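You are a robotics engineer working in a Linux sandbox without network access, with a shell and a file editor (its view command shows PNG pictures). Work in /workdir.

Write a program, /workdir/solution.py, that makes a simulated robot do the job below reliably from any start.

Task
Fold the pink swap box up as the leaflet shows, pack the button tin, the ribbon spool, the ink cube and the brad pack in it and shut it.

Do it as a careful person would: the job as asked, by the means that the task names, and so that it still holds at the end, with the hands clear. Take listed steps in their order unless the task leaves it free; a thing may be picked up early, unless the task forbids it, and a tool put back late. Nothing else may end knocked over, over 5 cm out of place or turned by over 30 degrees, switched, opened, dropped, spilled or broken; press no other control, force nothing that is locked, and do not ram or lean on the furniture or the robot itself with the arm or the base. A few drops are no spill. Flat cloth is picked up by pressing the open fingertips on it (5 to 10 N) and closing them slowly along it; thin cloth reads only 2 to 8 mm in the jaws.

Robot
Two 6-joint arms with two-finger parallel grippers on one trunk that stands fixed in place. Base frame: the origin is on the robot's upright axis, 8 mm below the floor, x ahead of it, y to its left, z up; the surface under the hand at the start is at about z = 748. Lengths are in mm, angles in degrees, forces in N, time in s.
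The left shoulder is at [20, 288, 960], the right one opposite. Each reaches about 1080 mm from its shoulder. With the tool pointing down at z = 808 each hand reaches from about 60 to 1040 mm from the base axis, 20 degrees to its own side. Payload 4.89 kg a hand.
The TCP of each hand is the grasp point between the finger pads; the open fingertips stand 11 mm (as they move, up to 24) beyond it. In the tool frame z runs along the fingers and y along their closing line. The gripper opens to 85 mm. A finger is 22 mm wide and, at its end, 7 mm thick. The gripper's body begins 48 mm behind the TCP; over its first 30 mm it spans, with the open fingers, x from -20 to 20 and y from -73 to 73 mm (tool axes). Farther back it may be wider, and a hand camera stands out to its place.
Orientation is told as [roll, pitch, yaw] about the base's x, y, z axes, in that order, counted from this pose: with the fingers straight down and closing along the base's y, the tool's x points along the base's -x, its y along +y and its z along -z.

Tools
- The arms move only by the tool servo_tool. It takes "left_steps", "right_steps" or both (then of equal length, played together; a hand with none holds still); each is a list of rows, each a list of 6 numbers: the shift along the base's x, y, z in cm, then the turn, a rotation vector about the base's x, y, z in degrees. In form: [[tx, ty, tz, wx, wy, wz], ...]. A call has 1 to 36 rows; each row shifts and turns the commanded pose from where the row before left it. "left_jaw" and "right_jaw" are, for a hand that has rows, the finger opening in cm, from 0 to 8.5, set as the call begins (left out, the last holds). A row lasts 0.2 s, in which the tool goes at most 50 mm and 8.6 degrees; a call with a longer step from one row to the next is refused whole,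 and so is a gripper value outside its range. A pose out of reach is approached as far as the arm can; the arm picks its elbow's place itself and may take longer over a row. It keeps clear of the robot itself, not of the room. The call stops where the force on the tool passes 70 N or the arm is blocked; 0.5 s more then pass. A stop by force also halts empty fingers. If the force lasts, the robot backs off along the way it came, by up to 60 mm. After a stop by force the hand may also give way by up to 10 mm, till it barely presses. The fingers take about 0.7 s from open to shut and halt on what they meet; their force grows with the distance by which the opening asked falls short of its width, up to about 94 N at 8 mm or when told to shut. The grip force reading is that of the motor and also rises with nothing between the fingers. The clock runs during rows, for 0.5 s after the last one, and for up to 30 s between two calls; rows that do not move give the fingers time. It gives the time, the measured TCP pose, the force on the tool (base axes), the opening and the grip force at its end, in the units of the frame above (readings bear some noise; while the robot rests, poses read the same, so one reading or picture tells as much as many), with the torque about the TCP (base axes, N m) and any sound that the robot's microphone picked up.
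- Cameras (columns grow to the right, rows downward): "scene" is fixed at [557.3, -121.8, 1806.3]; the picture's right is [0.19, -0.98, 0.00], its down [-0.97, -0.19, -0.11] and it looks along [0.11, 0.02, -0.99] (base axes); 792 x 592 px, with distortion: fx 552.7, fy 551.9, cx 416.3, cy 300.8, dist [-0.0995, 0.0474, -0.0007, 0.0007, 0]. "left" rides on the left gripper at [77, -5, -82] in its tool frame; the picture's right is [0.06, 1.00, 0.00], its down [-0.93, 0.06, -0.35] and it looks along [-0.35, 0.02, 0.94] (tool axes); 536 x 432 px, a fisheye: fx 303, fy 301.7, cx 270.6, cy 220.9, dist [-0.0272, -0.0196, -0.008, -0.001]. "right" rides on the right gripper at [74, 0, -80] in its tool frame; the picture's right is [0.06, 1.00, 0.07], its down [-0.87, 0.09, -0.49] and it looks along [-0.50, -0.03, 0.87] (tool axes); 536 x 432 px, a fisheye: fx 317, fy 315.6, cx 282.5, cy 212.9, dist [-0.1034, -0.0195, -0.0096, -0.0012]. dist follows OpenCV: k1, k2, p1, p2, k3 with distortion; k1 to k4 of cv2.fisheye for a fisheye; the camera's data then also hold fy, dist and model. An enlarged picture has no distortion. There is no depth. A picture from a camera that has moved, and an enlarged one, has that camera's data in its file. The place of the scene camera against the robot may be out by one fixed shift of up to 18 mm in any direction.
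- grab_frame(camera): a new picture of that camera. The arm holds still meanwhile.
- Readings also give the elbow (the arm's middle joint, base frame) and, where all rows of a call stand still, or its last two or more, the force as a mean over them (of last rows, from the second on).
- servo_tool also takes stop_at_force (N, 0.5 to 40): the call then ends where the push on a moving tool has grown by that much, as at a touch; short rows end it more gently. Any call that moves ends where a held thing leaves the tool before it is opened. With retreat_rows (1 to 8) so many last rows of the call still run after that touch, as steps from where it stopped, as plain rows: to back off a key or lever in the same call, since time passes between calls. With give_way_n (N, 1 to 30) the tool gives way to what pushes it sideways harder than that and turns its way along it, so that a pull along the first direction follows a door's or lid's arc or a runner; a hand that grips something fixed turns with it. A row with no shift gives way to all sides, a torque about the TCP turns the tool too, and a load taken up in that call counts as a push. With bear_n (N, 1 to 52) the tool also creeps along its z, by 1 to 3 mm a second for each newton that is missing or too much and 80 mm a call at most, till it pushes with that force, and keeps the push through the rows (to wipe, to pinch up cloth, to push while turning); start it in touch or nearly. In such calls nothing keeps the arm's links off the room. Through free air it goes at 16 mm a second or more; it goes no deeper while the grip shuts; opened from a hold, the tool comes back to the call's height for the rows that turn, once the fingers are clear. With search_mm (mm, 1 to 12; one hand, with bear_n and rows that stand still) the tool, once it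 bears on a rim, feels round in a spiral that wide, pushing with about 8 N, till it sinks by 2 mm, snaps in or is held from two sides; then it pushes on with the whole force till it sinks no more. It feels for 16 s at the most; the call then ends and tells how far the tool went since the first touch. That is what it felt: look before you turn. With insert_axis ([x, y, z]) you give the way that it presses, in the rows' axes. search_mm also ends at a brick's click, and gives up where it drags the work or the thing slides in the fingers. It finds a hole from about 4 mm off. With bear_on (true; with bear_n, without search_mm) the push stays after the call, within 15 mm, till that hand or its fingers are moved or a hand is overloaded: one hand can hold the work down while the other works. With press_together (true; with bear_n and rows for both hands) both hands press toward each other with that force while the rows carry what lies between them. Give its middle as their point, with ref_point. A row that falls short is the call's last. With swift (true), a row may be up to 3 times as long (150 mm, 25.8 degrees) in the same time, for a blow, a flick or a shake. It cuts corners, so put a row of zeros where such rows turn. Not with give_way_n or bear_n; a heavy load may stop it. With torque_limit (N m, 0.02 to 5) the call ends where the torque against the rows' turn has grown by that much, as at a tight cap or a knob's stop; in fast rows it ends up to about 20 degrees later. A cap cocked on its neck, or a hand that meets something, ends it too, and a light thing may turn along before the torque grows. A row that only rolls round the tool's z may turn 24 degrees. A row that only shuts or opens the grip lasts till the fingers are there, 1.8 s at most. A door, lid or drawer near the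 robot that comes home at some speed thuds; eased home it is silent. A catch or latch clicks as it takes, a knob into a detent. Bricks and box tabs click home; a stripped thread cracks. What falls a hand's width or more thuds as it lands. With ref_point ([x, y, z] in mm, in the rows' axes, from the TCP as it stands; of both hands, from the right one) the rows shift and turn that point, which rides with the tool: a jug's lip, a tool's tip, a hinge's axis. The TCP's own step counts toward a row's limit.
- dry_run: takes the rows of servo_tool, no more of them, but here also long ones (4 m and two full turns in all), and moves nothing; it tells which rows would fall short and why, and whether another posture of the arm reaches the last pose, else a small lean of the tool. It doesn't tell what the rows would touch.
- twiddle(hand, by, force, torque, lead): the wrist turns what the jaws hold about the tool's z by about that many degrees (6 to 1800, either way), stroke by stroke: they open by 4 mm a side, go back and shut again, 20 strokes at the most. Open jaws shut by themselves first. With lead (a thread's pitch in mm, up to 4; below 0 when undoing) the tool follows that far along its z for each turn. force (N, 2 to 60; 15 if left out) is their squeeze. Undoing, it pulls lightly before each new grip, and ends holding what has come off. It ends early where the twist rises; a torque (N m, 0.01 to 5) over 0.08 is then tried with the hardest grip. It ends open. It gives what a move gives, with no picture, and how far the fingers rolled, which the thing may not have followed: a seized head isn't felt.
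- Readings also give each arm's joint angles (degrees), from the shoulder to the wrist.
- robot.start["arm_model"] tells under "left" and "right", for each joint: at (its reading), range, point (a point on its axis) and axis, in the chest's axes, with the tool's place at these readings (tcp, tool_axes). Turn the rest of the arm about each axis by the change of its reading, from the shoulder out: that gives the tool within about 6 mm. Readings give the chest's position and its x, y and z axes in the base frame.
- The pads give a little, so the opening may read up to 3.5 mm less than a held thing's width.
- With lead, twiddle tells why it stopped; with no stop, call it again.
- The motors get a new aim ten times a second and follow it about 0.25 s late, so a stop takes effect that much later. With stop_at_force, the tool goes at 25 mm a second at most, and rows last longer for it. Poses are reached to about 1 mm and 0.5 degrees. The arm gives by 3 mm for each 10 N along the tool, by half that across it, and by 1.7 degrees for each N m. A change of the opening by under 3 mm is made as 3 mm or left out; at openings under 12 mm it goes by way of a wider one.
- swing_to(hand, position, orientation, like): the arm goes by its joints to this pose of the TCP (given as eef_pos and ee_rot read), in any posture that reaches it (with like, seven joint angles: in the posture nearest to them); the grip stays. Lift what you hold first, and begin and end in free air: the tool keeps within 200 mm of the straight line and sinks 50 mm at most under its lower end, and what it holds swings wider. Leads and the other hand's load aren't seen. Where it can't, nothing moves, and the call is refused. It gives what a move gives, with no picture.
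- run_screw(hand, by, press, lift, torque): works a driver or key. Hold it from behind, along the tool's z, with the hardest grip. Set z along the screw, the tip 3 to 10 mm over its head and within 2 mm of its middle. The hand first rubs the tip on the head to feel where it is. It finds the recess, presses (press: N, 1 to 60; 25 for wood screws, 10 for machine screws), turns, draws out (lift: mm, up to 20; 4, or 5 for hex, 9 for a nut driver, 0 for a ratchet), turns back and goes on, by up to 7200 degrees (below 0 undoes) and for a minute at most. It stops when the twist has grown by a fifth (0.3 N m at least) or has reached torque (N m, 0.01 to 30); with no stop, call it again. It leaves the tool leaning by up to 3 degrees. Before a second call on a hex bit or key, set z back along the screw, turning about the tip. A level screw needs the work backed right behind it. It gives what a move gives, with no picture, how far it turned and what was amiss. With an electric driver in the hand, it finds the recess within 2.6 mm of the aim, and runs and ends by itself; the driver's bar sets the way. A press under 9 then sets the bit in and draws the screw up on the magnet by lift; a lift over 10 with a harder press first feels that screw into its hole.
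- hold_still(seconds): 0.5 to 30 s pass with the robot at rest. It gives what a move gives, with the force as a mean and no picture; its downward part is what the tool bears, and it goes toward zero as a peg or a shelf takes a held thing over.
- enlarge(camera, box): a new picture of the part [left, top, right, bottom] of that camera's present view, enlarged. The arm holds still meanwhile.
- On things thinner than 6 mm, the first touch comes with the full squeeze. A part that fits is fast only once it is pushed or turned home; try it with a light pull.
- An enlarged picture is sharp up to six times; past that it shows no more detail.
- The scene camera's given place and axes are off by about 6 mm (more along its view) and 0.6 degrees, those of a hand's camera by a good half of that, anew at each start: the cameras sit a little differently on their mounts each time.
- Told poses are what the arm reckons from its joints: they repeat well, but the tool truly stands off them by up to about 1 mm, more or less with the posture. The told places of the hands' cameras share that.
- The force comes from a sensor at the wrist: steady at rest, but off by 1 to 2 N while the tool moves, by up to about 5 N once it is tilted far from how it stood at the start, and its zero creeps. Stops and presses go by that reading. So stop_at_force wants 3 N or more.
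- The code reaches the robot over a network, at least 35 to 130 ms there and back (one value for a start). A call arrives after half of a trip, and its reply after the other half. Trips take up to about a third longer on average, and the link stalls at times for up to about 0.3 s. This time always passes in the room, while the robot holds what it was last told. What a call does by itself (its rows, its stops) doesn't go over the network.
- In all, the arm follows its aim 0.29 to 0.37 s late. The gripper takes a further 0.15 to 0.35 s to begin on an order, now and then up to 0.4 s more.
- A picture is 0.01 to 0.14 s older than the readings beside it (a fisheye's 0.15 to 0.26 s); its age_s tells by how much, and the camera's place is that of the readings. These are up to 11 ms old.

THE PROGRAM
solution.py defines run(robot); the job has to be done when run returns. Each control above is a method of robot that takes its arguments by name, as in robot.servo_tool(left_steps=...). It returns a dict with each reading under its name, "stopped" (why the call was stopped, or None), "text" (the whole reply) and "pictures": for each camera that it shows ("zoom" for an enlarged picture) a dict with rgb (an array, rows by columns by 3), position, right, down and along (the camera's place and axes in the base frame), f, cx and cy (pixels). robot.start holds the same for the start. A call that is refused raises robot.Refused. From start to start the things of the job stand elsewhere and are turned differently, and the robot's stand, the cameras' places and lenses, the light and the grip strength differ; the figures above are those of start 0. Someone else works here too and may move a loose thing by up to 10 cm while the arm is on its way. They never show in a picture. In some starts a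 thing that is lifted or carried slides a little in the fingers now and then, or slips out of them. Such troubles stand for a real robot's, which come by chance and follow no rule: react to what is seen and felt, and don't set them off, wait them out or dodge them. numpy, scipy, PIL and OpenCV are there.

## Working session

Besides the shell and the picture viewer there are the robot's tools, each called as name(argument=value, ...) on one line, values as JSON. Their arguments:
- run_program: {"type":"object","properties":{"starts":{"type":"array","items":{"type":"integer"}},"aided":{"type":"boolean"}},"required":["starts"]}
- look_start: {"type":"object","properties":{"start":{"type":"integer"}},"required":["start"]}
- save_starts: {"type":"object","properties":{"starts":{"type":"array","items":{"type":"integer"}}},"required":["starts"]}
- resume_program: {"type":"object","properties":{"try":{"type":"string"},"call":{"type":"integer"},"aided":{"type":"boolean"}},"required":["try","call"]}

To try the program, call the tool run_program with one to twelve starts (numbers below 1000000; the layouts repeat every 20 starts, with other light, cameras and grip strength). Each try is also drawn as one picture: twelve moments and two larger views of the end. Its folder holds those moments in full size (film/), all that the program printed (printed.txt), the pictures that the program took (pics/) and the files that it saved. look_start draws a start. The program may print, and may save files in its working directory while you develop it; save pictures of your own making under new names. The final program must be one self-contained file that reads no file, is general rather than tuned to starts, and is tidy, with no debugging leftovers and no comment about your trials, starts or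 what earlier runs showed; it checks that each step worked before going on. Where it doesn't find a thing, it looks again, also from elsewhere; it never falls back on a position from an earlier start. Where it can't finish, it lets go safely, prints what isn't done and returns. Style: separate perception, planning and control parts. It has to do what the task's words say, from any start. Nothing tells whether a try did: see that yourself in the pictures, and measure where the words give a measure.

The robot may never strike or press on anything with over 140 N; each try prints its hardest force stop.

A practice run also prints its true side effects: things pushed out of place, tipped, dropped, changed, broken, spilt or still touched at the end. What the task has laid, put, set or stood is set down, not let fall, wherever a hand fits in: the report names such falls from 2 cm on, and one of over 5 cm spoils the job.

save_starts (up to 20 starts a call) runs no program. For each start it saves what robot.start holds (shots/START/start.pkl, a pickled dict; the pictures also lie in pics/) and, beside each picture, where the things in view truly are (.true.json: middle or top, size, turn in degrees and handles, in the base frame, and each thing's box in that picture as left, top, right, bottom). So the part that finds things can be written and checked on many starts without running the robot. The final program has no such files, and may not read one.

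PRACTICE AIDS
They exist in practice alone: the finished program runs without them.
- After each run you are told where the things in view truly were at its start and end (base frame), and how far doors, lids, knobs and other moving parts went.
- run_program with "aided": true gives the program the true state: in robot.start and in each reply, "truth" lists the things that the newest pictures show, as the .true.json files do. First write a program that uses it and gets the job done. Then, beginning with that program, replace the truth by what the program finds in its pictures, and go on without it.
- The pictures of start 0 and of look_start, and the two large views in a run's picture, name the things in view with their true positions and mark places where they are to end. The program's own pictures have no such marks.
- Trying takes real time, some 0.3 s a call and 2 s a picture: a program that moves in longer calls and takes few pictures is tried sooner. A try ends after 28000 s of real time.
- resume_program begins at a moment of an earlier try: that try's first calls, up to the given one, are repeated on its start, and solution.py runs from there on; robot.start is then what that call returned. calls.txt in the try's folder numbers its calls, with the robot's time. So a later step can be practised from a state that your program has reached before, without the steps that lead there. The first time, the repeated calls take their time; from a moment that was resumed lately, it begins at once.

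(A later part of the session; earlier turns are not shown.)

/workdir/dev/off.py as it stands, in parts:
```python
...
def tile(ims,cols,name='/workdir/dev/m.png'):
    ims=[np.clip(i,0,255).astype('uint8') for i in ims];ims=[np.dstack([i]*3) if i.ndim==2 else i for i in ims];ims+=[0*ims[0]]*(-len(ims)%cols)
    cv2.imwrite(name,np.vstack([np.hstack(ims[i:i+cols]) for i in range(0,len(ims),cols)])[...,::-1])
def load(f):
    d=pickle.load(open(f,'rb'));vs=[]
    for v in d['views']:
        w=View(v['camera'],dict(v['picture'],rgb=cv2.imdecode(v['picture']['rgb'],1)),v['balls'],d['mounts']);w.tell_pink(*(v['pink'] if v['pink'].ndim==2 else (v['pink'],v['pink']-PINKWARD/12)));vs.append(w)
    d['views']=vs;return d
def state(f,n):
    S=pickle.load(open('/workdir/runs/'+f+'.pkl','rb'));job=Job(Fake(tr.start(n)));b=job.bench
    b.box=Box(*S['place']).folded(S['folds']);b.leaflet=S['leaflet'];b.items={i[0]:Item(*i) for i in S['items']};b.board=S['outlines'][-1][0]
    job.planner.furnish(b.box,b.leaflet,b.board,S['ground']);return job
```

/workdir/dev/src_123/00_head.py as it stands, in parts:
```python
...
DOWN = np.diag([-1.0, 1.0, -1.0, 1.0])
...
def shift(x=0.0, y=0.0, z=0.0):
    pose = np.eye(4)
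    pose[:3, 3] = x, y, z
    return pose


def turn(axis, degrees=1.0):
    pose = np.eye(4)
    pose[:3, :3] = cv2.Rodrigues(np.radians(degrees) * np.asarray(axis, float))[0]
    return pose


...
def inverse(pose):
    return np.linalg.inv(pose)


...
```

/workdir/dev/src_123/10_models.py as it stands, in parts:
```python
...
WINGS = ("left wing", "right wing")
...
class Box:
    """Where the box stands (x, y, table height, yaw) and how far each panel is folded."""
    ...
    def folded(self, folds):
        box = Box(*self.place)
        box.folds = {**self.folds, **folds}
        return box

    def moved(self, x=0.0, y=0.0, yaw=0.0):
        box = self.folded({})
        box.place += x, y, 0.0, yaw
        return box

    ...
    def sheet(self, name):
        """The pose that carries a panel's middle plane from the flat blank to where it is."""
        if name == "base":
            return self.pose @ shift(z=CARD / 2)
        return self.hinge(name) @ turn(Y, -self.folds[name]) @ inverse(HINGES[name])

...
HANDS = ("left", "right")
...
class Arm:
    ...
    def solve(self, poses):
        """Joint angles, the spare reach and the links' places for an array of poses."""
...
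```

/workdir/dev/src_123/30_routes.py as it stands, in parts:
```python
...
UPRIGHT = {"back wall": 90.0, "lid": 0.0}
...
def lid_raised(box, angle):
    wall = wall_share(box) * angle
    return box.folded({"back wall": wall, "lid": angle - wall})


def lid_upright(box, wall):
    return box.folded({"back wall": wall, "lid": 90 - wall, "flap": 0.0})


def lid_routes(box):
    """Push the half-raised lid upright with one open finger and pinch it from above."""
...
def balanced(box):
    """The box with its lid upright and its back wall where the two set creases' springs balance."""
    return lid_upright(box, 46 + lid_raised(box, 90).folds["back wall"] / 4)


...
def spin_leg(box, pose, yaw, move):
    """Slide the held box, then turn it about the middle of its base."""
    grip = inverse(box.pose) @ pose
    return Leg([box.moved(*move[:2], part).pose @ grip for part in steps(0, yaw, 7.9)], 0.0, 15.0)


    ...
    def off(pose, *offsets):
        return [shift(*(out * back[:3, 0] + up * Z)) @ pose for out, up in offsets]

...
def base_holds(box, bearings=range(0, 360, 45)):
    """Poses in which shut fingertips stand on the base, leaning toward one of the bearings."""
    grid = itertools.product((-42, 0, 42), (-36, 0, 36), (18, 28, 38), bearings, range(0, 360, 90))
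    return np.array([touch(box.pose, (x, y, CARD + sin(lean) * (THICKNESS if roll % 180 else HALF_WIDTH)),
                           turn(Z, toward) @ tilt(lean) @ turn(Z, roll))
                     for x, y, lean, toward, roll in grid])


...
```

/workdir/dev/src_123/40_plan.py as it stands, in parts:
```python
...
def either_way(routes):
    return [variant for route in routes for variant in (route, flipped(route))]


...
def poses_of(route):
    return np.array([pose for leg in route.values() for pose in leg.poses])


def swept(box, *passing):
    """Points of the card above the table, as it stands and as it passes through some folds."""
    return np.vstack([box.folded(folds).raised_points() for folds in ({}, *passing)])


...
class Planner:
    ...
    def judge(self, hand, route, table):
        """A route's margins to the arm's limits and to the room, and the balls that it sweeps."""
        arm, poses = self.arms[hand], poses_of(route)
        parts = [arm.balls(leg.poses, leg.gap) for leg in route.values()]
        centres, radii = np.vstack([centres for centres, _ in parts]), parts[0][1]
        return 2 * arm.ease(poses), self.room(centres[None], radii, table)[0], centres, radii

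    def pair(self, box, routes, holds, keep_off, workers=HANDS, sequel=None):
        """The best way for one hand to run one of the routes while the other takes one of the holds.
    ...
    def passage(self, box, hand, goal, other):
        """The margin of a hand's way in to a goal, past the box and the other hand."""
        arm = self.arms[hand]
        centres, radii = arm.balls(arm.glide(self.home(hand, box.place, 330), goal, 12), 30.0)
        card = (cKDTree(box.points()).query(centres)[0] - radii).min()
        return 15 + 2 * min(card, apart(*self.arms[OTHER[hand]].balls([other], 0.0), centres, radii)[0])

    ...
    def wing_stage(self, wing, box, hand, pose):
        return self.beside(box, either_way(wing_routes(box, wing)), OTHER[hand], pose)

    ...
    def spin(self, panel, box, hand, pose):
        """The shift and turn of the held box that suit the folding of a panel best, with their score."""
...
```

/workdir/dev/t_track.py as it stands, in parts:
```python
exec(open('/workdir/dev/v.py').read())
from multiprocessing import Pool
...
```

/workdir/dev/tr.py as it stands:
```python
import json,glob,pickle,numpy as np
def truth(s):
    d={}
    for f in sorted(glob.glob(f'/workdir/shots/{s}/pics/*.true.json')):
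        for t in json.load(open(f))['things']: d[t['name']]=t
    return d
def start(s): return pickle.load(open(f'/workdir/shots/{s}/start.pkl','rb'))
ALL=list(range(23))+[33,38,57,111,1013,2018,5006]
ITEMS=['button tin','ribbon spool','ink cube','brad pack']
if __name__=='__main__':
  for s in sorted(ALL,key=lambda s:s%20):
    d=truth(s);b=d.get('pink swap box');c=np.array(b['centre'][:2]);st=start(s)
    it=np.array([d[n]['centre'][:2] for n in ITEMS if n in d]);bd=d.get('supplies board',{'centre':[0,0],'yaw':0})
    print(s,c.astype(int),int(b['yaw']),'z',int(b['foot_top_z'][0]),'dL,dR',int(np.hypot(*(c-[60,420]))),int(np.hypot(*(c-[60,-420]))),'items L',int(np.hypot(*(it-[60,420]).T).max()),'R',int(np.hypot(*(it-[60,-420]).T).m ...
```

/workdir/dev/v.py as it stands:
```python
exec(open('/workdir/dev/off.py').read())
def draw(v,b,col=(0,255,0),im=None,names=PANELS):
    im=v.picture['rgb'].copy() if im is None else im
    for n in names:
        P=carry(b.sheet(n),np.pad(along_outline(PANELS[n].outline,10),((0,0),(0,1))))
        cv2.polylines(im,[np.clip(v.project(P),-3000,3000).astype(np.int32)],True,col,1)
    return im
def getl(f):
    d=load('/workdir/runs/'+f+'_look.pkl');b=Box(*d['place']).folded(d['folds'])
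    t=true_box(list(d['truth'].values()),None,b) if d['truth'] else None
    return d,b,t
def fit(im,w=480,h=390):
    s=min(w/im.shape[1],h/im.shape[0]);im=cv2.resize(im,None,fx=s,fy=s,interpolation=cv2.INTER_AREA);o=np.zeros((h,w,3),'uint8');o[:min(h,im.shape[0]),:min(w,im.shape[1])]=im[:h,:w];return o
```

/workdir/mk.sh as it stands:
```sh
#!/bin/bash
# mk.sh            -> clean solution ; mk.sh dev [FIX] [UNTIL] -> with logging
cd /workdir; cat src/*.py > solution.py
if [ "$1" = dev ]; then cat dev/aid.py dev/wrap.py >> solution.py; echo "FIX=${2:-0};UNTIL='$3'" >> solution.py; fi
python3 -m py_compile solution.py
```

View /workdir/dev/m.png

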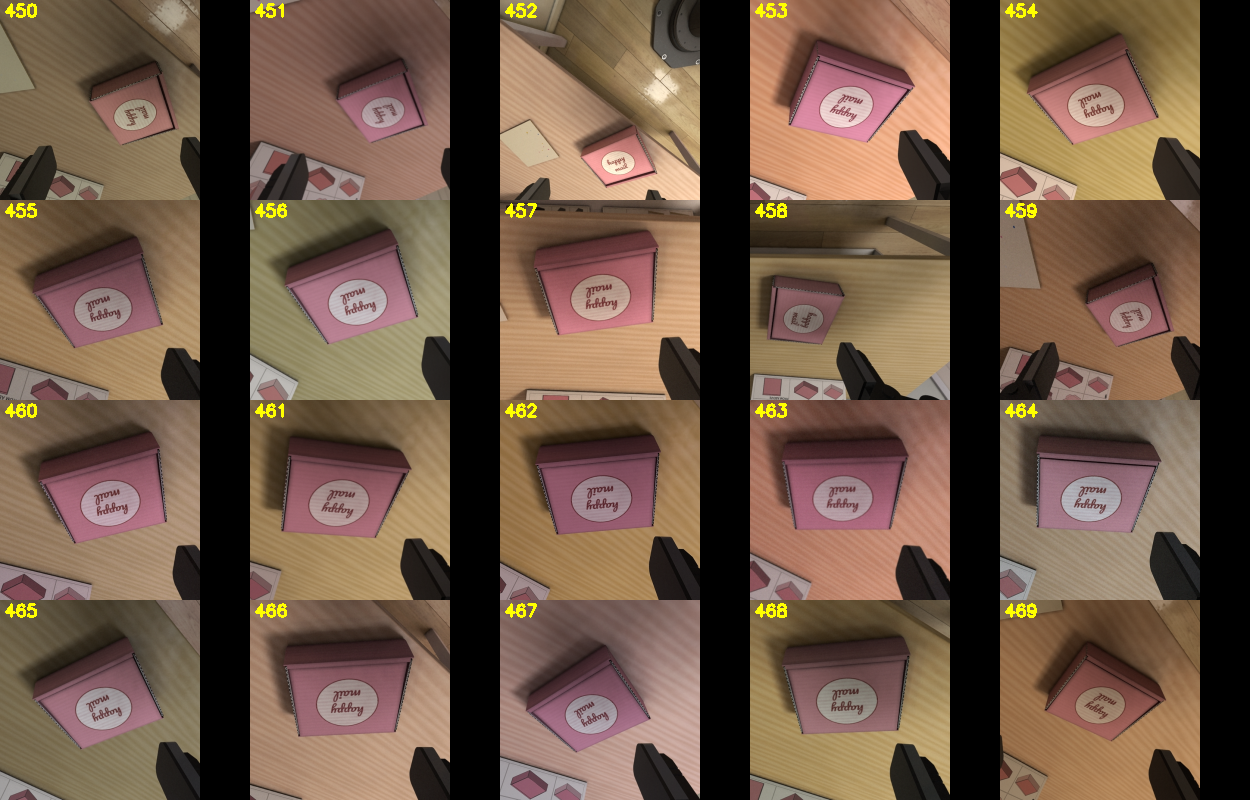

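```bash
cd /workdir && python3 - <<'E'
exec(open('dev/v.py').read())
from PIL import Image
ims=[]
for d,n in (('runs/123_start458',20),('runs/123_start453',9)):
    F=[f for f in sorted(glob.glob(d+'/pics/*.png')) if 'zoom' not in f][-n:-2]
    for f in F:
        im=fit(np.array(Image.open(f).convert('RGB')),270,215);cv2.putText(im,d[-3:]+' '+os.path.basename(f)[:-4],(4,16),0,.5,(255,255,0),1);ims.append(im)
tile(ims,5)
E
sed -n 240,375p runs/123_start458/calls.txt | awk '{d=$2-p; p=$2; printf "%s%s(%.1f) ", $1, substr($4,1,1), d}'
```

```text
240s(435.4) 241s(1.5) 242s(2.2) 243e(0.1) 244e(0.2) 245s(3.5) 246s(1.1) 247s(1.1) 248s(1.0) 249s(1.5) 250s(1.5) 251s(1.3) 252s(1.4) 253s(0.9) 254s(1.9) 255e(0.0) 256e(0.2) 257e(0.1) 258s(13.3) 259g(0.1) 260g(0.1) 261s(2.3) 262s(1.3) 263s(2.9) 264s(1.8) 265s(1.3) 266s(1.9) 267s(1.2) 268s(1.3) 269s(1.3) 270s(1.1) 271h(4.6) 272s(1.8) 273s(2.3) 274s(2.9) 275e(0.1) 276e(0.1) 277s(4.9) 278s(1.9) 279s(1.4) 280s(2.0) 281s(1.1) 282s(1.0) 283s(1.2) 284s(0.9) 285s(1.0) 286s(3.2) 287h(5.6) 288s(3.1) 289h(1.1) 290s(1.5) 291s(1.2) 292s(0.9) 293s(0.9) 294s(0.9) 295s(0.8) 296s(0.9) 297s(0.9) 298s(0.8) 299s(0.9) 300s(0.9) 301s(0.8) 302s(2.3) 303s(0.9) 304s(0.9) 305s(0.8) 306s(0.9) 307s(1.4) 308s(0.9) 309s(0.9) 310s(0.8) 311s(0.9) 312s(1.5) 313s(0.8) 314s(0.9) 315s(0.9) 316s(0.9) 317s(1.6) 318s(0.9) 319s(0.9) 320s(0.8) 321s(0.9) 322s(1.5) 323s(0.9) 324s(0.9) 325s(0.9) 326s(0.8) 327s(0.9) 328s(0.9) 329s(0.9) 330s(0.8) 331s(0.9) 332s(1.3) 333s(0.8) 334s(0.9) 335s(0.9) 336s(0.8) 337s(0.9) 338s(0.9) 339s(0.9) 340s(0.8) 341s(0.9) 342s(0.9) 343s(1.2) 344s(1.5) 345s(0.9) 346s(3.7) 347e(0.1) 348e(0.1) 349e(0.1) 350s(10.7) 351g(0.1) 352g(0.1) 353s(2.4) 354s(1.1) 355s(1.3) 356s(1.6) 357s(1.9) 358s(1.3) 359s(1.6) 360s(1.3) 361s(1.3) 362s(1.2) 363s(1.1) 364h(4.6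) 365s(1.9) 366s(1.6) 367s(2.2) 368e(0.1) 369e(0.2) 370s(6.1) 371s(3.1) 372s(1.4) 373s(1.9) 374s(1.1) 375s(1.1) 
```

View /workdir/dev/m.png

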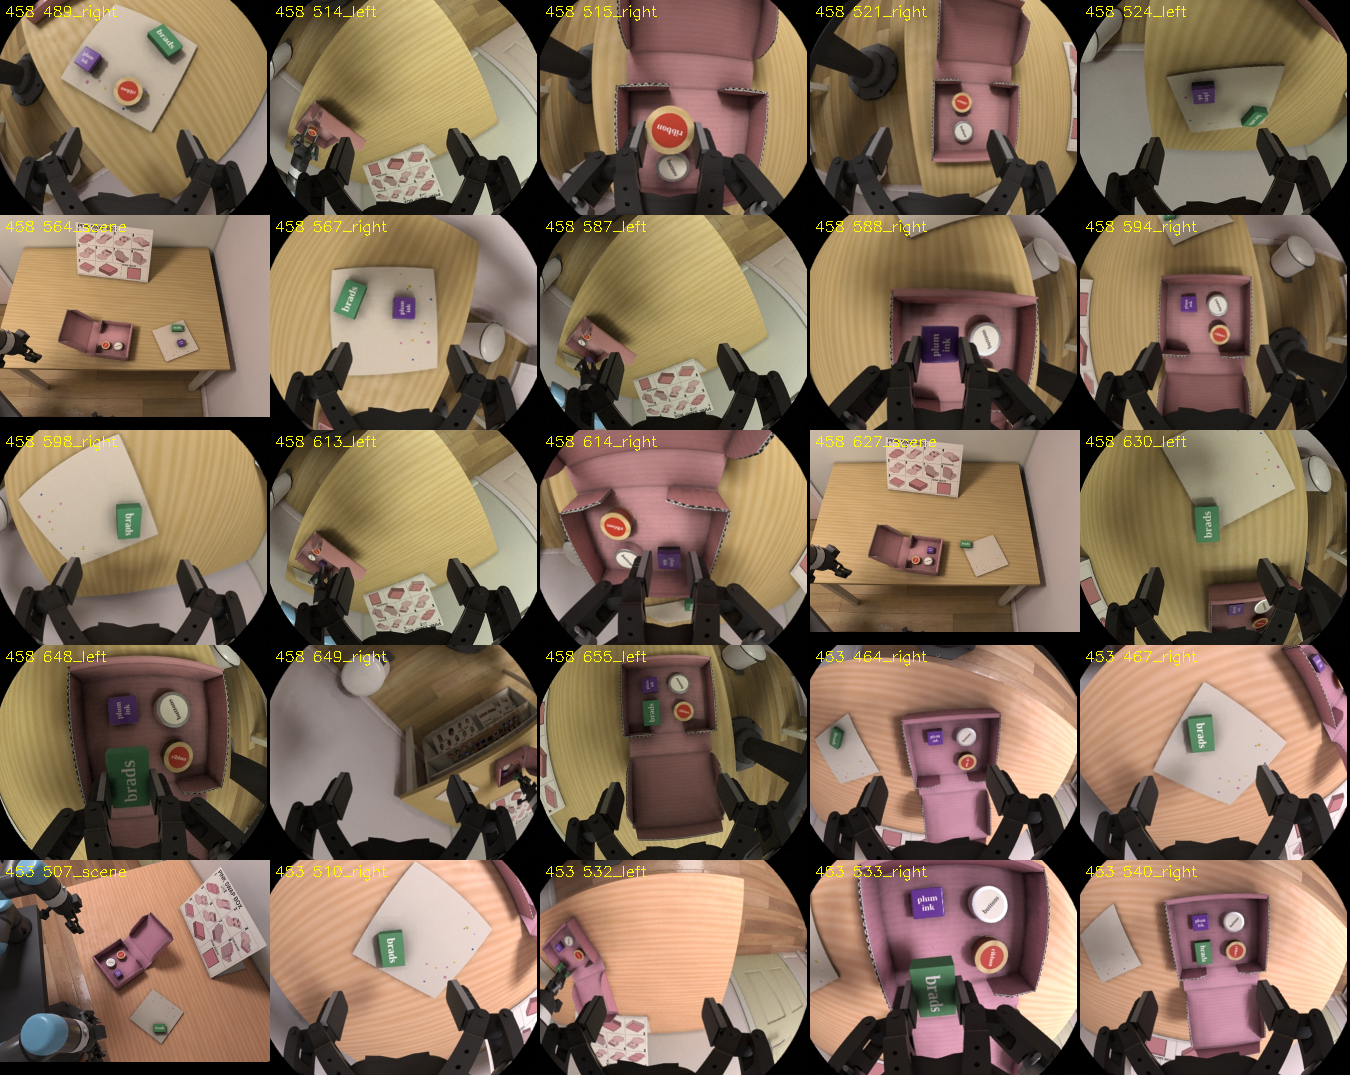

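```bash
cd /workdir && cat > solution.py <<'E'
def run(robot):
    print("\n".join(l for l in robot.start["text"].splitlines() if not any(k in l for k in ("torque","chest","grasp"))))
E
```

```text
(no output)
```

resume_program(try="123_start458", call=245, aided=true)

```text
start 458: the program ran to its end; ended at 443 s after 0 calls; force stops 0; side effects: swap flap is still touched; picture: runs/125_start458/film.png
truly, at the start (base frame, mm): pink swap box middle [780.0, 248.0, 733.0], turned 151.0 degrees; button tin middle [872.0, -94.0, 748.0], turned -65.0 degrees; pink swap box inside top [779.0, 246.0, 735.0], turned 151.0 degrees; ribbon spool middle [911.0, -198.0, 748.0], turned 164.0 degrees; ink cube middle [844.0, -146.0, 748.0], turned -33.0 degrees; brad pack middle [969.0, -108.0, 747.0], turned -52.0 degrees; pink swap box right back ear middle [626.0, 210.0, 733.0], turned to 0.0 degrees (shut 90.0, open 0.0); pink swap box right lid wing middle [585.0, 113.0, 733.0], turned to 0.0 degrees (shut 90.0, open 0.0); pink swap box right side middle [677.0, 304.0, 733.0], turned to 0.0 degrees (shut 90.0, open 0.0); pink swap box back wall middle [728.0, 154.0, 733.0], turned to -0.0 degrees (shut 90.0, open 0.0); pink swap box lid middle [679.0, 65.0, 733.0], turned to 0.0 degrees (shut 90.0, open 0.0); pink swap box right front ear middle [729.0, 398.0, 733.0], turned to -0.0 degrees (shut 90.0, open 0.0); pink swap box lid flap middle [633.0, -20.0, 733.0], turned to 0.0 degrees (shut 90.0, open 0.0); pink swap box front wall middle [831.0, 341.0, 733.0], turned to -0.0 degrees (shut 90.0, open 0.0); pink swap box left back ear middle [831.0, 98.0, 733.0], turned to 0.0 degrees (shut 90.0, open 0.0); pink swap box left lid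 wing middle [771.0, 11.0, 733.0], turned to 0.0 degrees (shut 90.0, open 0.0)
truly, at the end (base frame, mm): pink swap box middle [694.0, 97.0, 734.0], turned 152.0 degrees; button tin middle [872.0, -94.0, 748.0], turned -65.0 degrees; pink swap box inside top [693.0, 96.0, 735.0], turned 152.0 degrees; ribbon spool middle [911.0, -198.0, 748.0], turned 164.0 degrees; ink cube middle [844.0, -146.0, 748.0], turned -33.0 degrees; brad pack middle [969.0, -108.0, 747.0], turned -52.0 degrees; pink swap box lid flap middle [630.0, -22.0, 944.0], turned to 0.5 degrees (shut 90.0, open 0.0); pink swap box lid middle [635.0, -12.0, 847.0], turned to 33.8 degrees (shut 90.0, open 0.0); pink swap box right lid wing middle [541.0, 38.0, 851.0], turned to 0.0 degrees (shut 90.0, open 0.0); pink swap box left lid wing middle [729.0, -63.0, 851.0], turned to 0.2 degrees (shut 90.0, open 0.0); pink swap box back wall middle [647.0, 11.0, 752.0], turned to 49.0 degrees (shut 90.0, open 0.0); pink swap box right back ear middle [601.0, 57.0, 758.0], turned to 88.3 degrees (shut 90.0, open 0.0); pink swap box left back ear middle [712.0, -2.0, 758.0], turned to 88.1 degrees (shut 90.0, open 0.0); pink swap box right side middle [614.0, 140.0, 759.0], turned to 91.5 degrees (shut 90.0, open 0.0); pink swap box left side middle [774.0, 54.0, 759.0], turned to 91.3 degrees (shut 90.0, open 0.0); pink swap box wall top middle [731.0, 166.0, 783.0], turned to 92.7 degrees (shut 90.0, open 0.0)
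truly, parts that move: pink swap box right back ear turns from 90 (shut) to 0 (open) degrees: 0 at the start, -72.8 to 150.5 on the way, 88.3 at the end; pink swap box right lid wing turns from 90 (shut) to 0 (open) degrees: 0 at the start, 0 to 0 on the way, 0 at the end; pink swap box right side turns from 90 (shut) to 0 (open) degrees: 0 at the start, 0 to 159.1 on the way, 91.5 at the end; pink swap box back wall turns from 90 (shut) to 0 (open) degrees: -0 at the start, -1.9 to 78.9 on the way, 49 at the end; pink swap box lid turns from 90 (shut) to 0 (open) degrees: 0 at the start, -0.6 to 50.6 on the way, 33.8 at the end; pink swap box right front ear turns from 90 (shut) to 0 (open) degrees: -0 at the start, -72.8 to 149.3 on the way, 89.6 at the end; pink swap box lid flap turns from 90 (shut) to 0 (open) degrees: 0 at the start, -3 to 2.7 on the way, 0.5 at the end; pink swap box front wall turns from 90 (shut) to 0 (open) degrees: -0 at the start, -0 to 90.5 on the way, 89.5 at the end
t: 442.9
left_eef_pos: [422.3, 294.2, 1027.2]
left_ee_rot: [0.0, -14.9, -26.9]
left_ft_force: [0.4, -0.5, -0.4]
left_opening: 85.1
left_joint angles: [-6.9, -25.5, 0.0, 130.9, 117.9, 81.8, -33.0]
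left_elbow: [-121.0, 391.0, 1344.0]
right_eef_pos: [630.8, -18.1, 926.7]
right_ee_rot: [0.0, 0.2, -28.2]
right_ft_force: [0.4, 0.6, 0.4]
right_opening: 14.1
right_joint angles: [24.0, 31.8, 0.0, 81.0, 112.7, 89.8, 52.2]
right_elbow: [261.9, -321.9, 1320.9]
right joints allow a turn about the tool's z of: [120.0, -220.0]
```

resume_program(try="123_start458", call=290, aided=true)

```text
start 458: the program ran to its end; ended at 527 s after 0 calls; force stops 0; side effects: swap lid is still touched; swap flap is still touched; picture: runs/126_start458/film.png
truly, at the start (base frame, mm): pink swap box middle [780.0, 248.0, 733.0], turned 151.0 degrees; button tin middle [872.0, -94.0, 748.0], turned -65.0 degrees; pink swap box inside top [779.0, 246.0, 735.0], turned 151.0 degrees; ribbon spool middle [911.0, -198.0, 748.0], turned 164.0 degrees; ink cube middle [844.0, -146.0, 748.0], turned -33.0 degrees; brad pack middle [969.0, -108.0, 747.0], turned -52.0 degrees; pink swap box right back ear middle [626.0, 210.0, 733.0], turned to 0.0 degrees (shut 90.0, open 0.0); pink swap box right lid wing middle [585.0, 113.0, 733.0], turned to 0.0 degrees (shut 90.0, open 0.0); pink swap box right side middle [677.0, 304.0, 733.0], turned to 0.0 degrees (shut 90.0, open 0.0); pink swap box back wall middle [728.0, 154.0, 733.0], turned to -0.0 degrees (shut 90.0, open 0.0); pink swap box lid middle [679.0, 65.0, 733.0], turned to 0.0 degrees (shut 90.0, open 0.0); pink swap box right front ear middle [729.0, 398.0, 733.0], turned to -0.0 degrees (shut 90.0, open 0.0); pink swap box lid flap middle [633.0, -20.0, 733.0], turned to 0.0 degrees (shut 90.0, open 0.0); pink swap box front wall middle [831.0, 341.0, 733.0], turned to -0.0 degrees (shut 90.0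, open 0.0); pink swap box left back ear middle [831.0, 98.0, 733.0], turned to 0.0 degrees (shut 90.0, open 0.0); pink swap box left lid wing middle [771.0, 11.0, 733.0], turned to 0.0 degrees (shut 90.0, open 0.0)
truly, at the end (base frame, mm): pink swap box middle [702.0, 107.0, 736.0], turned 47.0 degrees; button tin middle [872.0, -94.0, 748.0], turned -65.0 degrees; pink swap box inside top [700.0, 108.0, 737.0], turned 47.0 degrees; ribbon spool middle [911.0, -198.0, 748.0], turned 164.0 degrees; ink cube middle [844.0, -146.0, 748.0], turned -33.0 degrees; brad pack middle [969.0, -108.0, 747.0], turned -52.0 degrees; pink swap box lid flap middle [620.0, 181.0, 952.0], turned to 0.2 degrees (shut 90.0, open 0.0); pink swap box lid middle [621.0, 181.0, 855.0], turned to 33.6 degrees (shut 90.0, open 0.0); pink swap box left lid wing middle [576.0, 106.0, 858.0], turned to 94.0 degrees (shut 90.0, open 0.0); pink swap box right lid wing middle [693.0, 259.0, 859.0], turned to 0.0 degrees (shut 90.0, open 0.0); pink swap box back wall middle [632.0, 172.0, 758.0], turned to 55.2 degrees (shut 90.0, open 0.0); pink swap box left back ear middle [601.0, 115.0, 761.0], turned to 88.4 degrees (shut 90.0, open 0.0); pink swap box right back ear middle [687.0, 206.0, 762.0], turned to 88.5 degrees (shut 90.0, open 0.0); pink swap box right side middle [764.0, 173.0, 761.0], turned to 91.5 degrees (shut 90.0, open 0.0); pink swap box left side middle [640.0, 40.0, 760.0], turned to 91.3 degrees (shut 90.0, open 0.0); pink swap box wall top middle [759.0, 53.0, 784.0], turned to 92.7 degrees (shut 90.0, open 0.0)
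truly, parts that move: pink swap box right back ear turns from 90 (shut) to 0 (open) degrees: 0 at the start, 0 to 88.5 on the way, 88.5 at the end; pink swap box right lid wing turns from 90 (shut) to 0 (open) degrees: 0 at the start, 0 to 0 on the way, 0 at the end; pink swap box right side turns from 90 (shut) to 0 (open) degrees: 0 at the start, 0 to 91.5 on the way, 91.5 at the end; pink swap box back wall turns from 90 (shut) to 0 (open) degrees: -0 at the start, -0 to 80.7 on the way, 55.2 at the end; pink swap box lid turns from 90 (shut) to 0 (open) degrees: 0 at the start, 0 to 36.1 on the way, 33.6 at the end; pink swap box right front ear turns from 90 (shut) to 0 (open) degrees: -0 at the start, -0 to 89.6 on the way, 89.6 at the end; pink swap box lid flap turns from 90 (shut) to 0 (open) degrees: 0 at the start, -2.7 to 1.1 on the way, 0.2 at the end; pink swap box front wall turns from 90 (shut) to 0 (open) degrees: -0 at the start, -0 to 89.5 on the way, 89.5 at the end
t: 526.7
left_eef_pos: [483.1, 29.2, 964.3]
left_ee_rot: [50.6, 1.0, -40.9]
left_ft_force: [0.1, -0.6, -0.7]
left_opening: 85.1
left_joint angles: [47.9, 23.9, 0.0, 99.3, 113.9, 140.0, 10.8]
left_elbow: [170.0, 288.0, 1349.0]
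left hand out of reach, approached as far as the arm can: row 1 (row 1: the arm would meet the other arm; short by 39.0 mm and 10.0 degrees)
right_eef_pos: [620.0, 181.1, 934.2]
right_ee_rot: [0.1, 0.0, -133.1]
right_ft_force: [0.0, 0.5, 0.5]
right_opening: 2.9
right_joint angles: [37.7, 49.5, 0.0, 49.3, 98.8, 90.1, 170.8]
right_elbow: [311.9, -216.9, 1235.9]
left joints allow a turn about the tool's z of: [180.0, -160.0]
```

```bash
cd /workdir && ./mk.sh && cmp solution.py dev/solution_123.py && echo restored
```

```text
restored
```

```bash
cd /workdir && for d in $(ls -d runs/*_start{18,38,58,78,98,118,318} 2>/dev/null | sort | tail -6); do echo $d $(grep -h "# shape_lid" $d/log.txt 2>/dev/null | cut -c1-260); done; cat > dev/t_18.py <<'E'
exec(open('/workdir/dev/off.py').read())
import time
f=[f for f in sorted(glob.glob('runs/*_start[13]18/state_*.pkl')) if pickle.load(open(f,'rb'))['step']==12][-1];print(f)
job=state(f[5:-4],18);pl=job.planner;print(job.box.place,job.box.folds['back wall'],job.box.folds['lid'])
box=Box(694,97,job.box.place[2],152).folded(job.box.folds)
keep_off, holds, held = swept(box, UPRIGHT), base_holds(box), balanced(box)
easing = held.sheet("lid") @ inverse(lid_raised(box, 90).sheet("lid"))
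for k,route in enumerate(either_way(lid_routes(box))):
    for hand in HANDS:
        st=pl.pair(box,[route],holds,keep_off,[hand])
        if st.route is None: continue
        pose=easing@st.route['pinch'].poses[0]
        print(k,hand,'%.0f'%st.score,[(round(s[0]),s[2],s[1][:2].tolist()) for s in (pl.spin(p,held,hand,pose) for p in (*WINGS,'flap')) if np.isfinite(s[0])])
E
time python3 dev/t_18.py; sed -n '/^def lid_routes/,/^def wing_routes/p' src/30_routes.py
```

```text
runs/074_start78 # shape_lid t=376 c214 spin r lw 16 105 spin r rw 39 15 spin r f 19 0 spin r lw 35 -135 spin r rw 39 15 spin r f 19 0 gl 2.0 0.90 press l 27N r: [0 0 0] tow 3.3mm -3N dwell 26N 9N f=-1 l=8 bw=83
runs/087_start98 # shape_lid t=407 c228 spin r lw 14 -105 spin r rw 38 15 spin r f 6 0 spin r lw 32 -135 spin r rw 39 15 spin r f 6 0 gl 0.3 0.90 press l 29N r: [1 0 1] tow 1.4mm -4N grip 50N dwell 28N 5N f=-2 l=9 bw=83
runs/096_start118 # shape_lid t=437 c239 spin r lw 19 105 spin r rw 39 15 spin r f 15 0 spin r lw 34 -135 spin r rw 39 15 spin r f 15 0 gl 1.6 0.91 stage 39 press l 32N r: [-2 0 1] tow 1.2mm -5N grip 70N dwell 32N 5N f=-1 l=9 bw=83
runs/097_start318
runs/098_start318
runs/099_start318
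runs/096_start118/state_239.pkl
[698.1  87.4 732.1 151.6] 19.27441296806893 24.757308920059753
0 left -27 [(37, -90, [0.0, 0.0]), (36, 30, [0.0, 0.0]), (33, -120, [0.0, 0.0])]
0 right 39 [(14, 105, [0.0, 0.0]), (35, 30, [0.0, 0.0]), (7, 0, [0.0, 0.0])]
1 left -104 []
1 right 39 [(19, -135, [0.0, 0.0]), (38, 15, [0.0, 0.0]), (7, 0, [0.0, 0.0])]
def lid_routes(box):
    """Push the half-raised lid upright with one open finger and pinch it from above."""
    hinge, rest = box.hinge("back wall"), box.swing

    def hooking(angle, clear=0.0):
        out, height = lid_raised(box, angle).reach("flap")
        return touch(hinge, (out + clear, 0, height), ACROSS, (0, -OPEN / 2, 25), OPEN)

    out, height = lid_raised(box, 90).reach("lid", 132)
    hold = touch(hinge, (out, 0, height - CARD / 2), ACROSS)
    yield {"near": Leg([above(hooking(rest, 14), 75), hooking(rest, 14)], OPEN),
           "raise": Leg([hooking(angle) for angle in steps(rest, 79, 8)], OPEN, 25.0),
           "narrow": Leg([above(hold, 35)] * 3, 16.0, 4.0),
           "lower": Leg([hold], 16.0, 12.0),
           "pinch": Leg([hold] * 3, 0.0)}


def wall_arc(box, pose, fold):
    """Poses in which the pinched lid stays upright while it leads the back wall round to a fold."""
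    grip = inverse(box.sheet("lid")) @ pose
    walls = steps(box.folds["back wall"], fold, 15)[1:]
    return [lid_upright(box, wall).sheet("lid") @ grip for wall in walls]


def balanced(box):
    """The box with its lid upright and its back wall where the two set creases' springs balance."""
    return lid_upright(box, 46 + lid_raised(box, 90).folds["back wall"] / 4)


def lid_release(box, pose):
    """Poses with their openings that ease the lid back; let go at once, it would shove the box away."""
    for lean in (9, 18, 27, 36):
        leaning = box.folded({name: box.folds[name] * (1 - lean / 90) for name in UPRIGHT})
        following = shift(*(leaning.hinge("flap") - box.hinge("flap"))[:3, 3]) @ pose
        yield [following], 4 + 65 * sin(lean)
    yield [following, above(following, 90)], OPEN


def slide_routes(box, move):
    """Take the box by a raised side and slide it over the table."""
    for name, lean in itertools.product(SIDES, (0, 20, -20)):
        if box.folds[name] > 75:
            start = touch(box.hinge(name), (0, 0, 28), tilt(lean, 90) @ ACROSS)
            end = shift(*move) @ start
            yield {"near": Leg([above(start, 90), start], 40.0, 30.0),
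                   "pinch": Leg([start] * 3, 0.0),
                   "slide": Leg([end], 0.0, 15.0),
                   "open": Leg([end] * 3, 40.0),
                   "leave": Leg([above(end, 90)], 40.0)}


def spin_leg(box, pose, yaw, move):
    """Slide the held box, then turn it about the middle of its base."""
    grip = inverse(box.pose) @ pose
    return Leg([box.moved(*move[:2], part).pose @ grip for part in steps(0, yaw, 7.9)], 0.0, 15.0)


def wing_routes(box, name):
real	0m20.731s
user	0m19.952s
sys	0m0.851s
```

```bash
cd /workdir && cat > dev/t_18b.py <<'E'
exec(open('/workdir/dev/off.py').read())
job=state('096_start118/state_239',18);pl=job.planner
box=lid_upright(Box(694,97,job.box.place[2],152).folded(job.box.folds),55)
pose=shift(635,-10,932);pose[:3,:3]=Rotation.from_euler('xyz',[0,0,-28.2],degrees=True).as_matrix();pose=pose@DOWN
for p,yaws in ((pose,range(-195,136,15)),(pose@turn(Z,180),range(-135,181,15))):
  print('roll',pl.arms['right'].solve(p)[0][5].round(),pl.spin('left wing',box,'right',p))
  for yaw in yaws:
    leg=spin_leg(box,p,yaw,np.zeros(3));reach,space,_,_=pl.judge('right',{'s':leg},box.place[2])
    if reach<=0: continue
    b=box.moved(0,0,yaw);st=pl.wing_stage('left wing',b,'right',leg.poses[-1])
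    if st.score>-40: print('  ',yaw,'reach %.0f space %.0f stage %.0f in %.0f out %.0f'%(reach,space,st.score,*[pl.passage(b,'left',q,leg.poses[-1]) for q in poses_of(st.route)[[0,-1]]]))
E
python3 dev/t_18b.py; python3 - <<'E'
exec(open('/workdir/dev/v.py').read())
from PIL import Image
F=sorted(glob.glob('/workdir/runs/123_start458/pics/*.png'));F=[f for f in F if 280<int(os.path.basename(f)[:3])<300][:2]+[F[2]]
tile([fit(np.array(Image.open(f).convert('RGB')),420,340) for f in F],3);print([f[-12:] for f in F])
E
```

```text
roll 53.0 (np.float64(-113.71110834276305), array([0., 0., 0.]), -90)
   -90 reach 30 space 90 stage -6 in -111 out -120
roll -127.0 (np.float64(25.662550101226444), array([0., 0., 0.]), -135)
   -135 reach 33 space 90 stage 29 in 169 out 134
   -120 reach 71 space 90 stage 14 in 74 out 26
   -105 reach 88 space 90 stage 15 in 39 out -37
   -90 reach 88 space 90 stage -6 in -111 out -120
['281_zoom.png', '282_zoom.png', '00_scene.png']
```

View /workdir/dev/m.png

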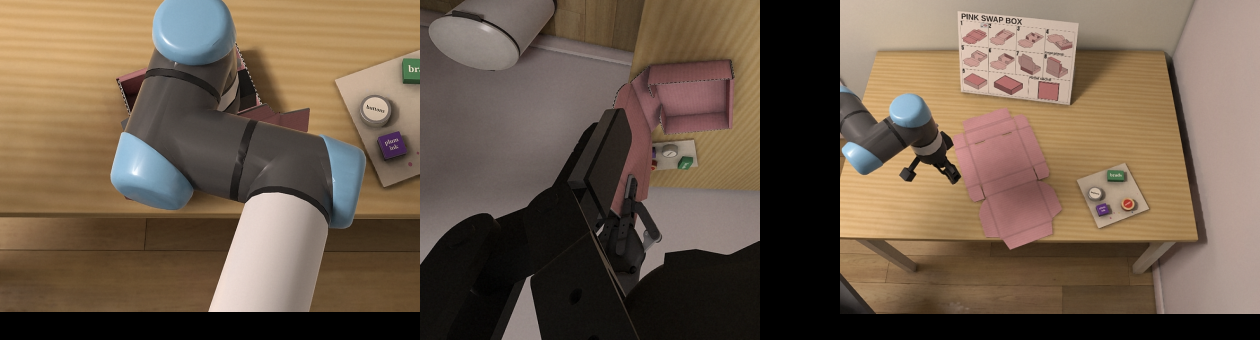

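```bash
cd /workdir && cmp solution.py dev/solution_123.py && echo same && wc -l solution.py && ls src* dev | head -80 && grep -n "def margins" -A48 solution.py
```

```text
same
2467 solution.py
dev:
aid.py
blank.png
col.py
ed.py
ev.py
ev2.py
ev3.py
exp.py
lay.py
layouts.png
leaf.png
lib0.py
m.png
main1.py
misses.py
mk_itemset.py
mock.py
mock2.py
mont.py
off.py
ops0.py
ops1.py
plan_view.py
r.png
rect0.py
res.py
scenes.pkl
scenes0.png
scenes12.png
scenes18.png
scenes6.png
scenesB.png
solution_097.py
solution_110.py
solution_115.py
solution_116.py
solution_123.py
src_097
src_104
src_110
src_115
src_116
src_123
st.py
t1.py
t2.py
t3.py
t97.py
t_18.py
t_18b.py
t_all.py
t_along.py
t_cast.py
t_items.py
t_items2.py
t_lid.py
t_look.py
t_look2.py
t_scan.py
t_shut.py
t_table.py
t_track.py
t_wing.py
tr.py
v.py
wrap.py
x_hook.py
x_lock.py
x_reach.py
x_relock.py
x_shut.py
x_tuck.py
x_wing.py
x_wing2.py

src:
00_head.py
10_models.py
20_see.py
1498:    def margins(self, panel, box, hand, pose):
1499-        """The margins for folding a wing or the flap while a hand at this pose holds the lid.
1500-
1501-        The box stays as it stands for the flap, so it must suit the packing and the shutting too.
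1502-        """
1503-        if panel in WINGS:
1504-            stage = self.wing_stage(panel, box, hand, pose)
1505-            yield stage.score
1506-            yield self.passage(box, OTHER[hand], stage.route["near"].poses[0], pose)
1507-        else:
1508-            rest = lid_raised(box, 40).folded({"flap": 66.0})
1509-            yield self.card_room(rest)
1510-            stage = self.flap_stage(box, hand, pose)
1511-            yield stage.score
1512-            yield self.passage(box, OTHER[hand], hover(stage.hold), pose)
1513-            yield self.shut_stage(rest).score
1514-
1515-    def spin(self, panel, box, hand, pose):
1516-        """The shift and turn of the held box that suit the folding of a panel best, with their score."""
1517-        move, best = self.roomier(box, radius=170.0), (-np.inf, 0)
1518-        for yaw in sorted(range(-300, 301, 15), key=abs):
1519-            leg, cost = spin_leg(box, pose, yaw, move), abs(yaw) / 40
1520-            reach, space, _, _ = self.judge(hand, {"spin": leg}, box.place[2])
1521-            score = min(15 + reach, space, AMPLE)
1522-            if reach <= 0 or score - cost <= best[0]:
1523-                continue
1524-            for margin in self.margins(panel, box.moved(*move[:2], yaw), hand, leg.poses[-1]):
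1525-                score = min(score, margin)
1526-                if score - cost <= best[0]:
1527-                    break
1528-            best = max(best, (score - cost, yaw))
1529-        return best[0], move, best[1]
1530-
1531-    def lid_stage(self, box):
1532-        """The best way to take hold of the lid, in view of the folds to be made with that grip."""
1533-        keep_off, holds, held = swept(box, UPRIGHT), base_holds(box), balanced(box)
1534-        panels = [wing for wing in WINGS if box.folds[wing] < 45] + ["flap"]
1535-        stages = [self.pair(box, [route], holds, keep_off, [hand])
1536-                  for route in either_way(lid_routes(box)) for hand in HANDS]
1537-        stages.sort(key=lambda stage: -stage.score)
1538-        easing = held.sheet("lid") @ inverse(lid_raised(box, 90).sheet("lid"))
1539-        best, outlook = stages[0], -np.inf
1540-        for stage in stages:
1541-            if stage.route is None:
1542-                break
1543-            pose = easing @ stage.route["pinch"].poses[0]
1544-            score = min(stage.score, AMPLE / 2)
1545-            for panel in panels:
1546-                if score > outlook:
```

```bash
cd /workdir && grep -n "def lid_stage" -A70 solution.py; cat mk.sh; cat mock.sh
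```

```text
1531:    def lid_stage(self, box):
1532-        """The best way to take hold of the lid, in view of the folds to be made with that grip."""
1533-        keep_off, holds, held = swept(box, UPRIGHT), base_holds(box), balanced(box)
1534-        panels = [wing for wing in WINGS if box.folds[wing] < 45] + ["flap"]
1535-        stages = [self.pair(box, [route], holds, keep_off, [hand])
1536-                  for route in either_way(lid_routes(box)) for hand in HANDS]
1537-        stages.sort(key=lambda stage: -stage.score)
1538-        easing = held.sheet("lid") @ inverse(lid_raised(box, 90).sheet("lid"))
1539-        best, outlook = stages[0], -np.inf
1540-        for stage in stages:
1541-            if stage.route is None:
1542-                break
1543-            pose = easing @ stage.route["pinch"].poses[0]
1544-            score = min(stage.score, AMPLE / 2)
1545-            for panel in panels:
1546-                if score > outlook:
1547-                    score = min(score, self.spin(panel, held, stage.worker, pose)[0])
1548-            if score > outlook:
1549-                best, outlook = stage, score
1550-        return best
1551-
1552-    def card_room(self, box):
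1553-        """The margin by which the open box keeps off the leaflet and from over the supplies."""
1554-        points, (board, _) = box.raised_points(), self.outlines[-1]
1555-        return min(2 * (self.obstacles.query(points)[0].min() - 8), outside(board, points).min() - 25)
1556-
1557-    def leeway(self, box, moves, zones):
1558-        """The margins by which the slid box stays on the table, and it and its zones off other things."""
1559-        card = box.points()[::2]
1560-        margins = [(-outside(self.ground, box.place[:3] + moves) - 45) / 2]
1561-        for outline, keep in self.outlines:
1562-            margins.append(2 * (outside(outline, zones + moves[:, None]).min(axis=1) - keep))
1563-            now = min(outside(outline, card).min(), 12.0)
1564-            passing = [outside(outline, card + part * moves[:, None]).min(axis=1)
1565-                       for part in (0.2, 0.4, 0.7, 1.0)]
1566-            margins.append(AMPLE + 10 * np.minimum(np.min(passing, axis=0) - now + 1, 0))
1567-        return margins
1568-
1569-    def relief(self, box, plan, score):
1570-        """A short slide of the box after which plan(box) gives a clearly better score, if there is one."""
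1571-        moves = np.vstack([circle(radius)[::3] for radius in (30.0, 60.0)])
1572-        leeways = np.min(self.leeway(box, moves, carry(box.pose, circle(110.0))), axis=0)
1573-        best, bar = np.zeros(3), score + 6
1574-        for move, leeway in zip(moves, leeways):
1575-            if leeway > max(bar, 10):
1576-                merit = min(plan(box.moved(*move[:2])).score, leeway)
1577-                if merit > bar:
1578-                    best, bar = move, merit + 2
1579-        return best
1580-
1581-    def roomier(self, box, edges=(), choices=(), radius=125.0):
1582-        """The shift of the box that leaves room round it and at some panels' edges.
1583-
1584-        It also brings one route out of each of the choices within a hand's reach.
1585-        """
1586-        moves = level_grid(np.zeros(3), 210, 15).reshape(-1, 3)
1587-        moves = moves[(outside(self.ground, box.place[:3] + moves) < -60) | ~moves.any(axis=1)]
1588-        zones = np.vstack([carry(box.hinge(name), circle(1.0) * (25, 50, 0) + (PANELS[name].length + 8) * X)
1589-                           for name in edges] + [carry(box.pose, circle(radius))])
1590-        margins, strain = self.leeway(box, moves, zones), 0.0
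1591-        for arm in self.arms.values():
1592-            far = np.linalg.norm((box.place[:3] + moves - arm.shoulder)[:, :2], axis=1)
1593-            near = np.linalg.norm((zones + moves[:, None] - arm.shoulder)[..., :2], axis=-1).min(axis=1)
1594-            strain += np.maximum(far - 780, 0) + np.maximum(390 - near, 0)
1595-        shifts = np.array([shift(*move) for move in moves])[:, None]
1596-        for routes in choices:
1597-            margins.append(np.max([1.5 * arm.ease(shifts @ poses_of(route))
1598-                                   for route in either_way(routes) for arm in self.arms.values()], axis=0))
1599-        effort = np.linalg.norm(moves, axis=1) / 8 + 4 * moves.any(axis=1)
1600-        return moves[np.argmax(comfort(*margins) - strain / 3 - effort)]
1601-
#!/bin/bash
# mk.sh            -> clean solution ; mk.sh dev [FIX] [UNTIL] -> with logging
cd /workdir; cat src/*.py > solution.py
if [ "$1" = dev ]; then cat dev/aid.py dev/wrap.py >> solution.py; echo "FIX=${2:-0};UNTIL='$3'" >> solution.py; fi
python3 -m py_compile solution.py
#!/bin/bash
export OMP_NUM_THREADS=1 OPENBLAS_NUM_THREADS=1; cd /workdir
echo ${@:-$(seq 0 19)} | xargs -n1 -P2 python3 dev/mock2.py 2>&1 | grep -v "^ " | tail -40 | sort -sn
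```

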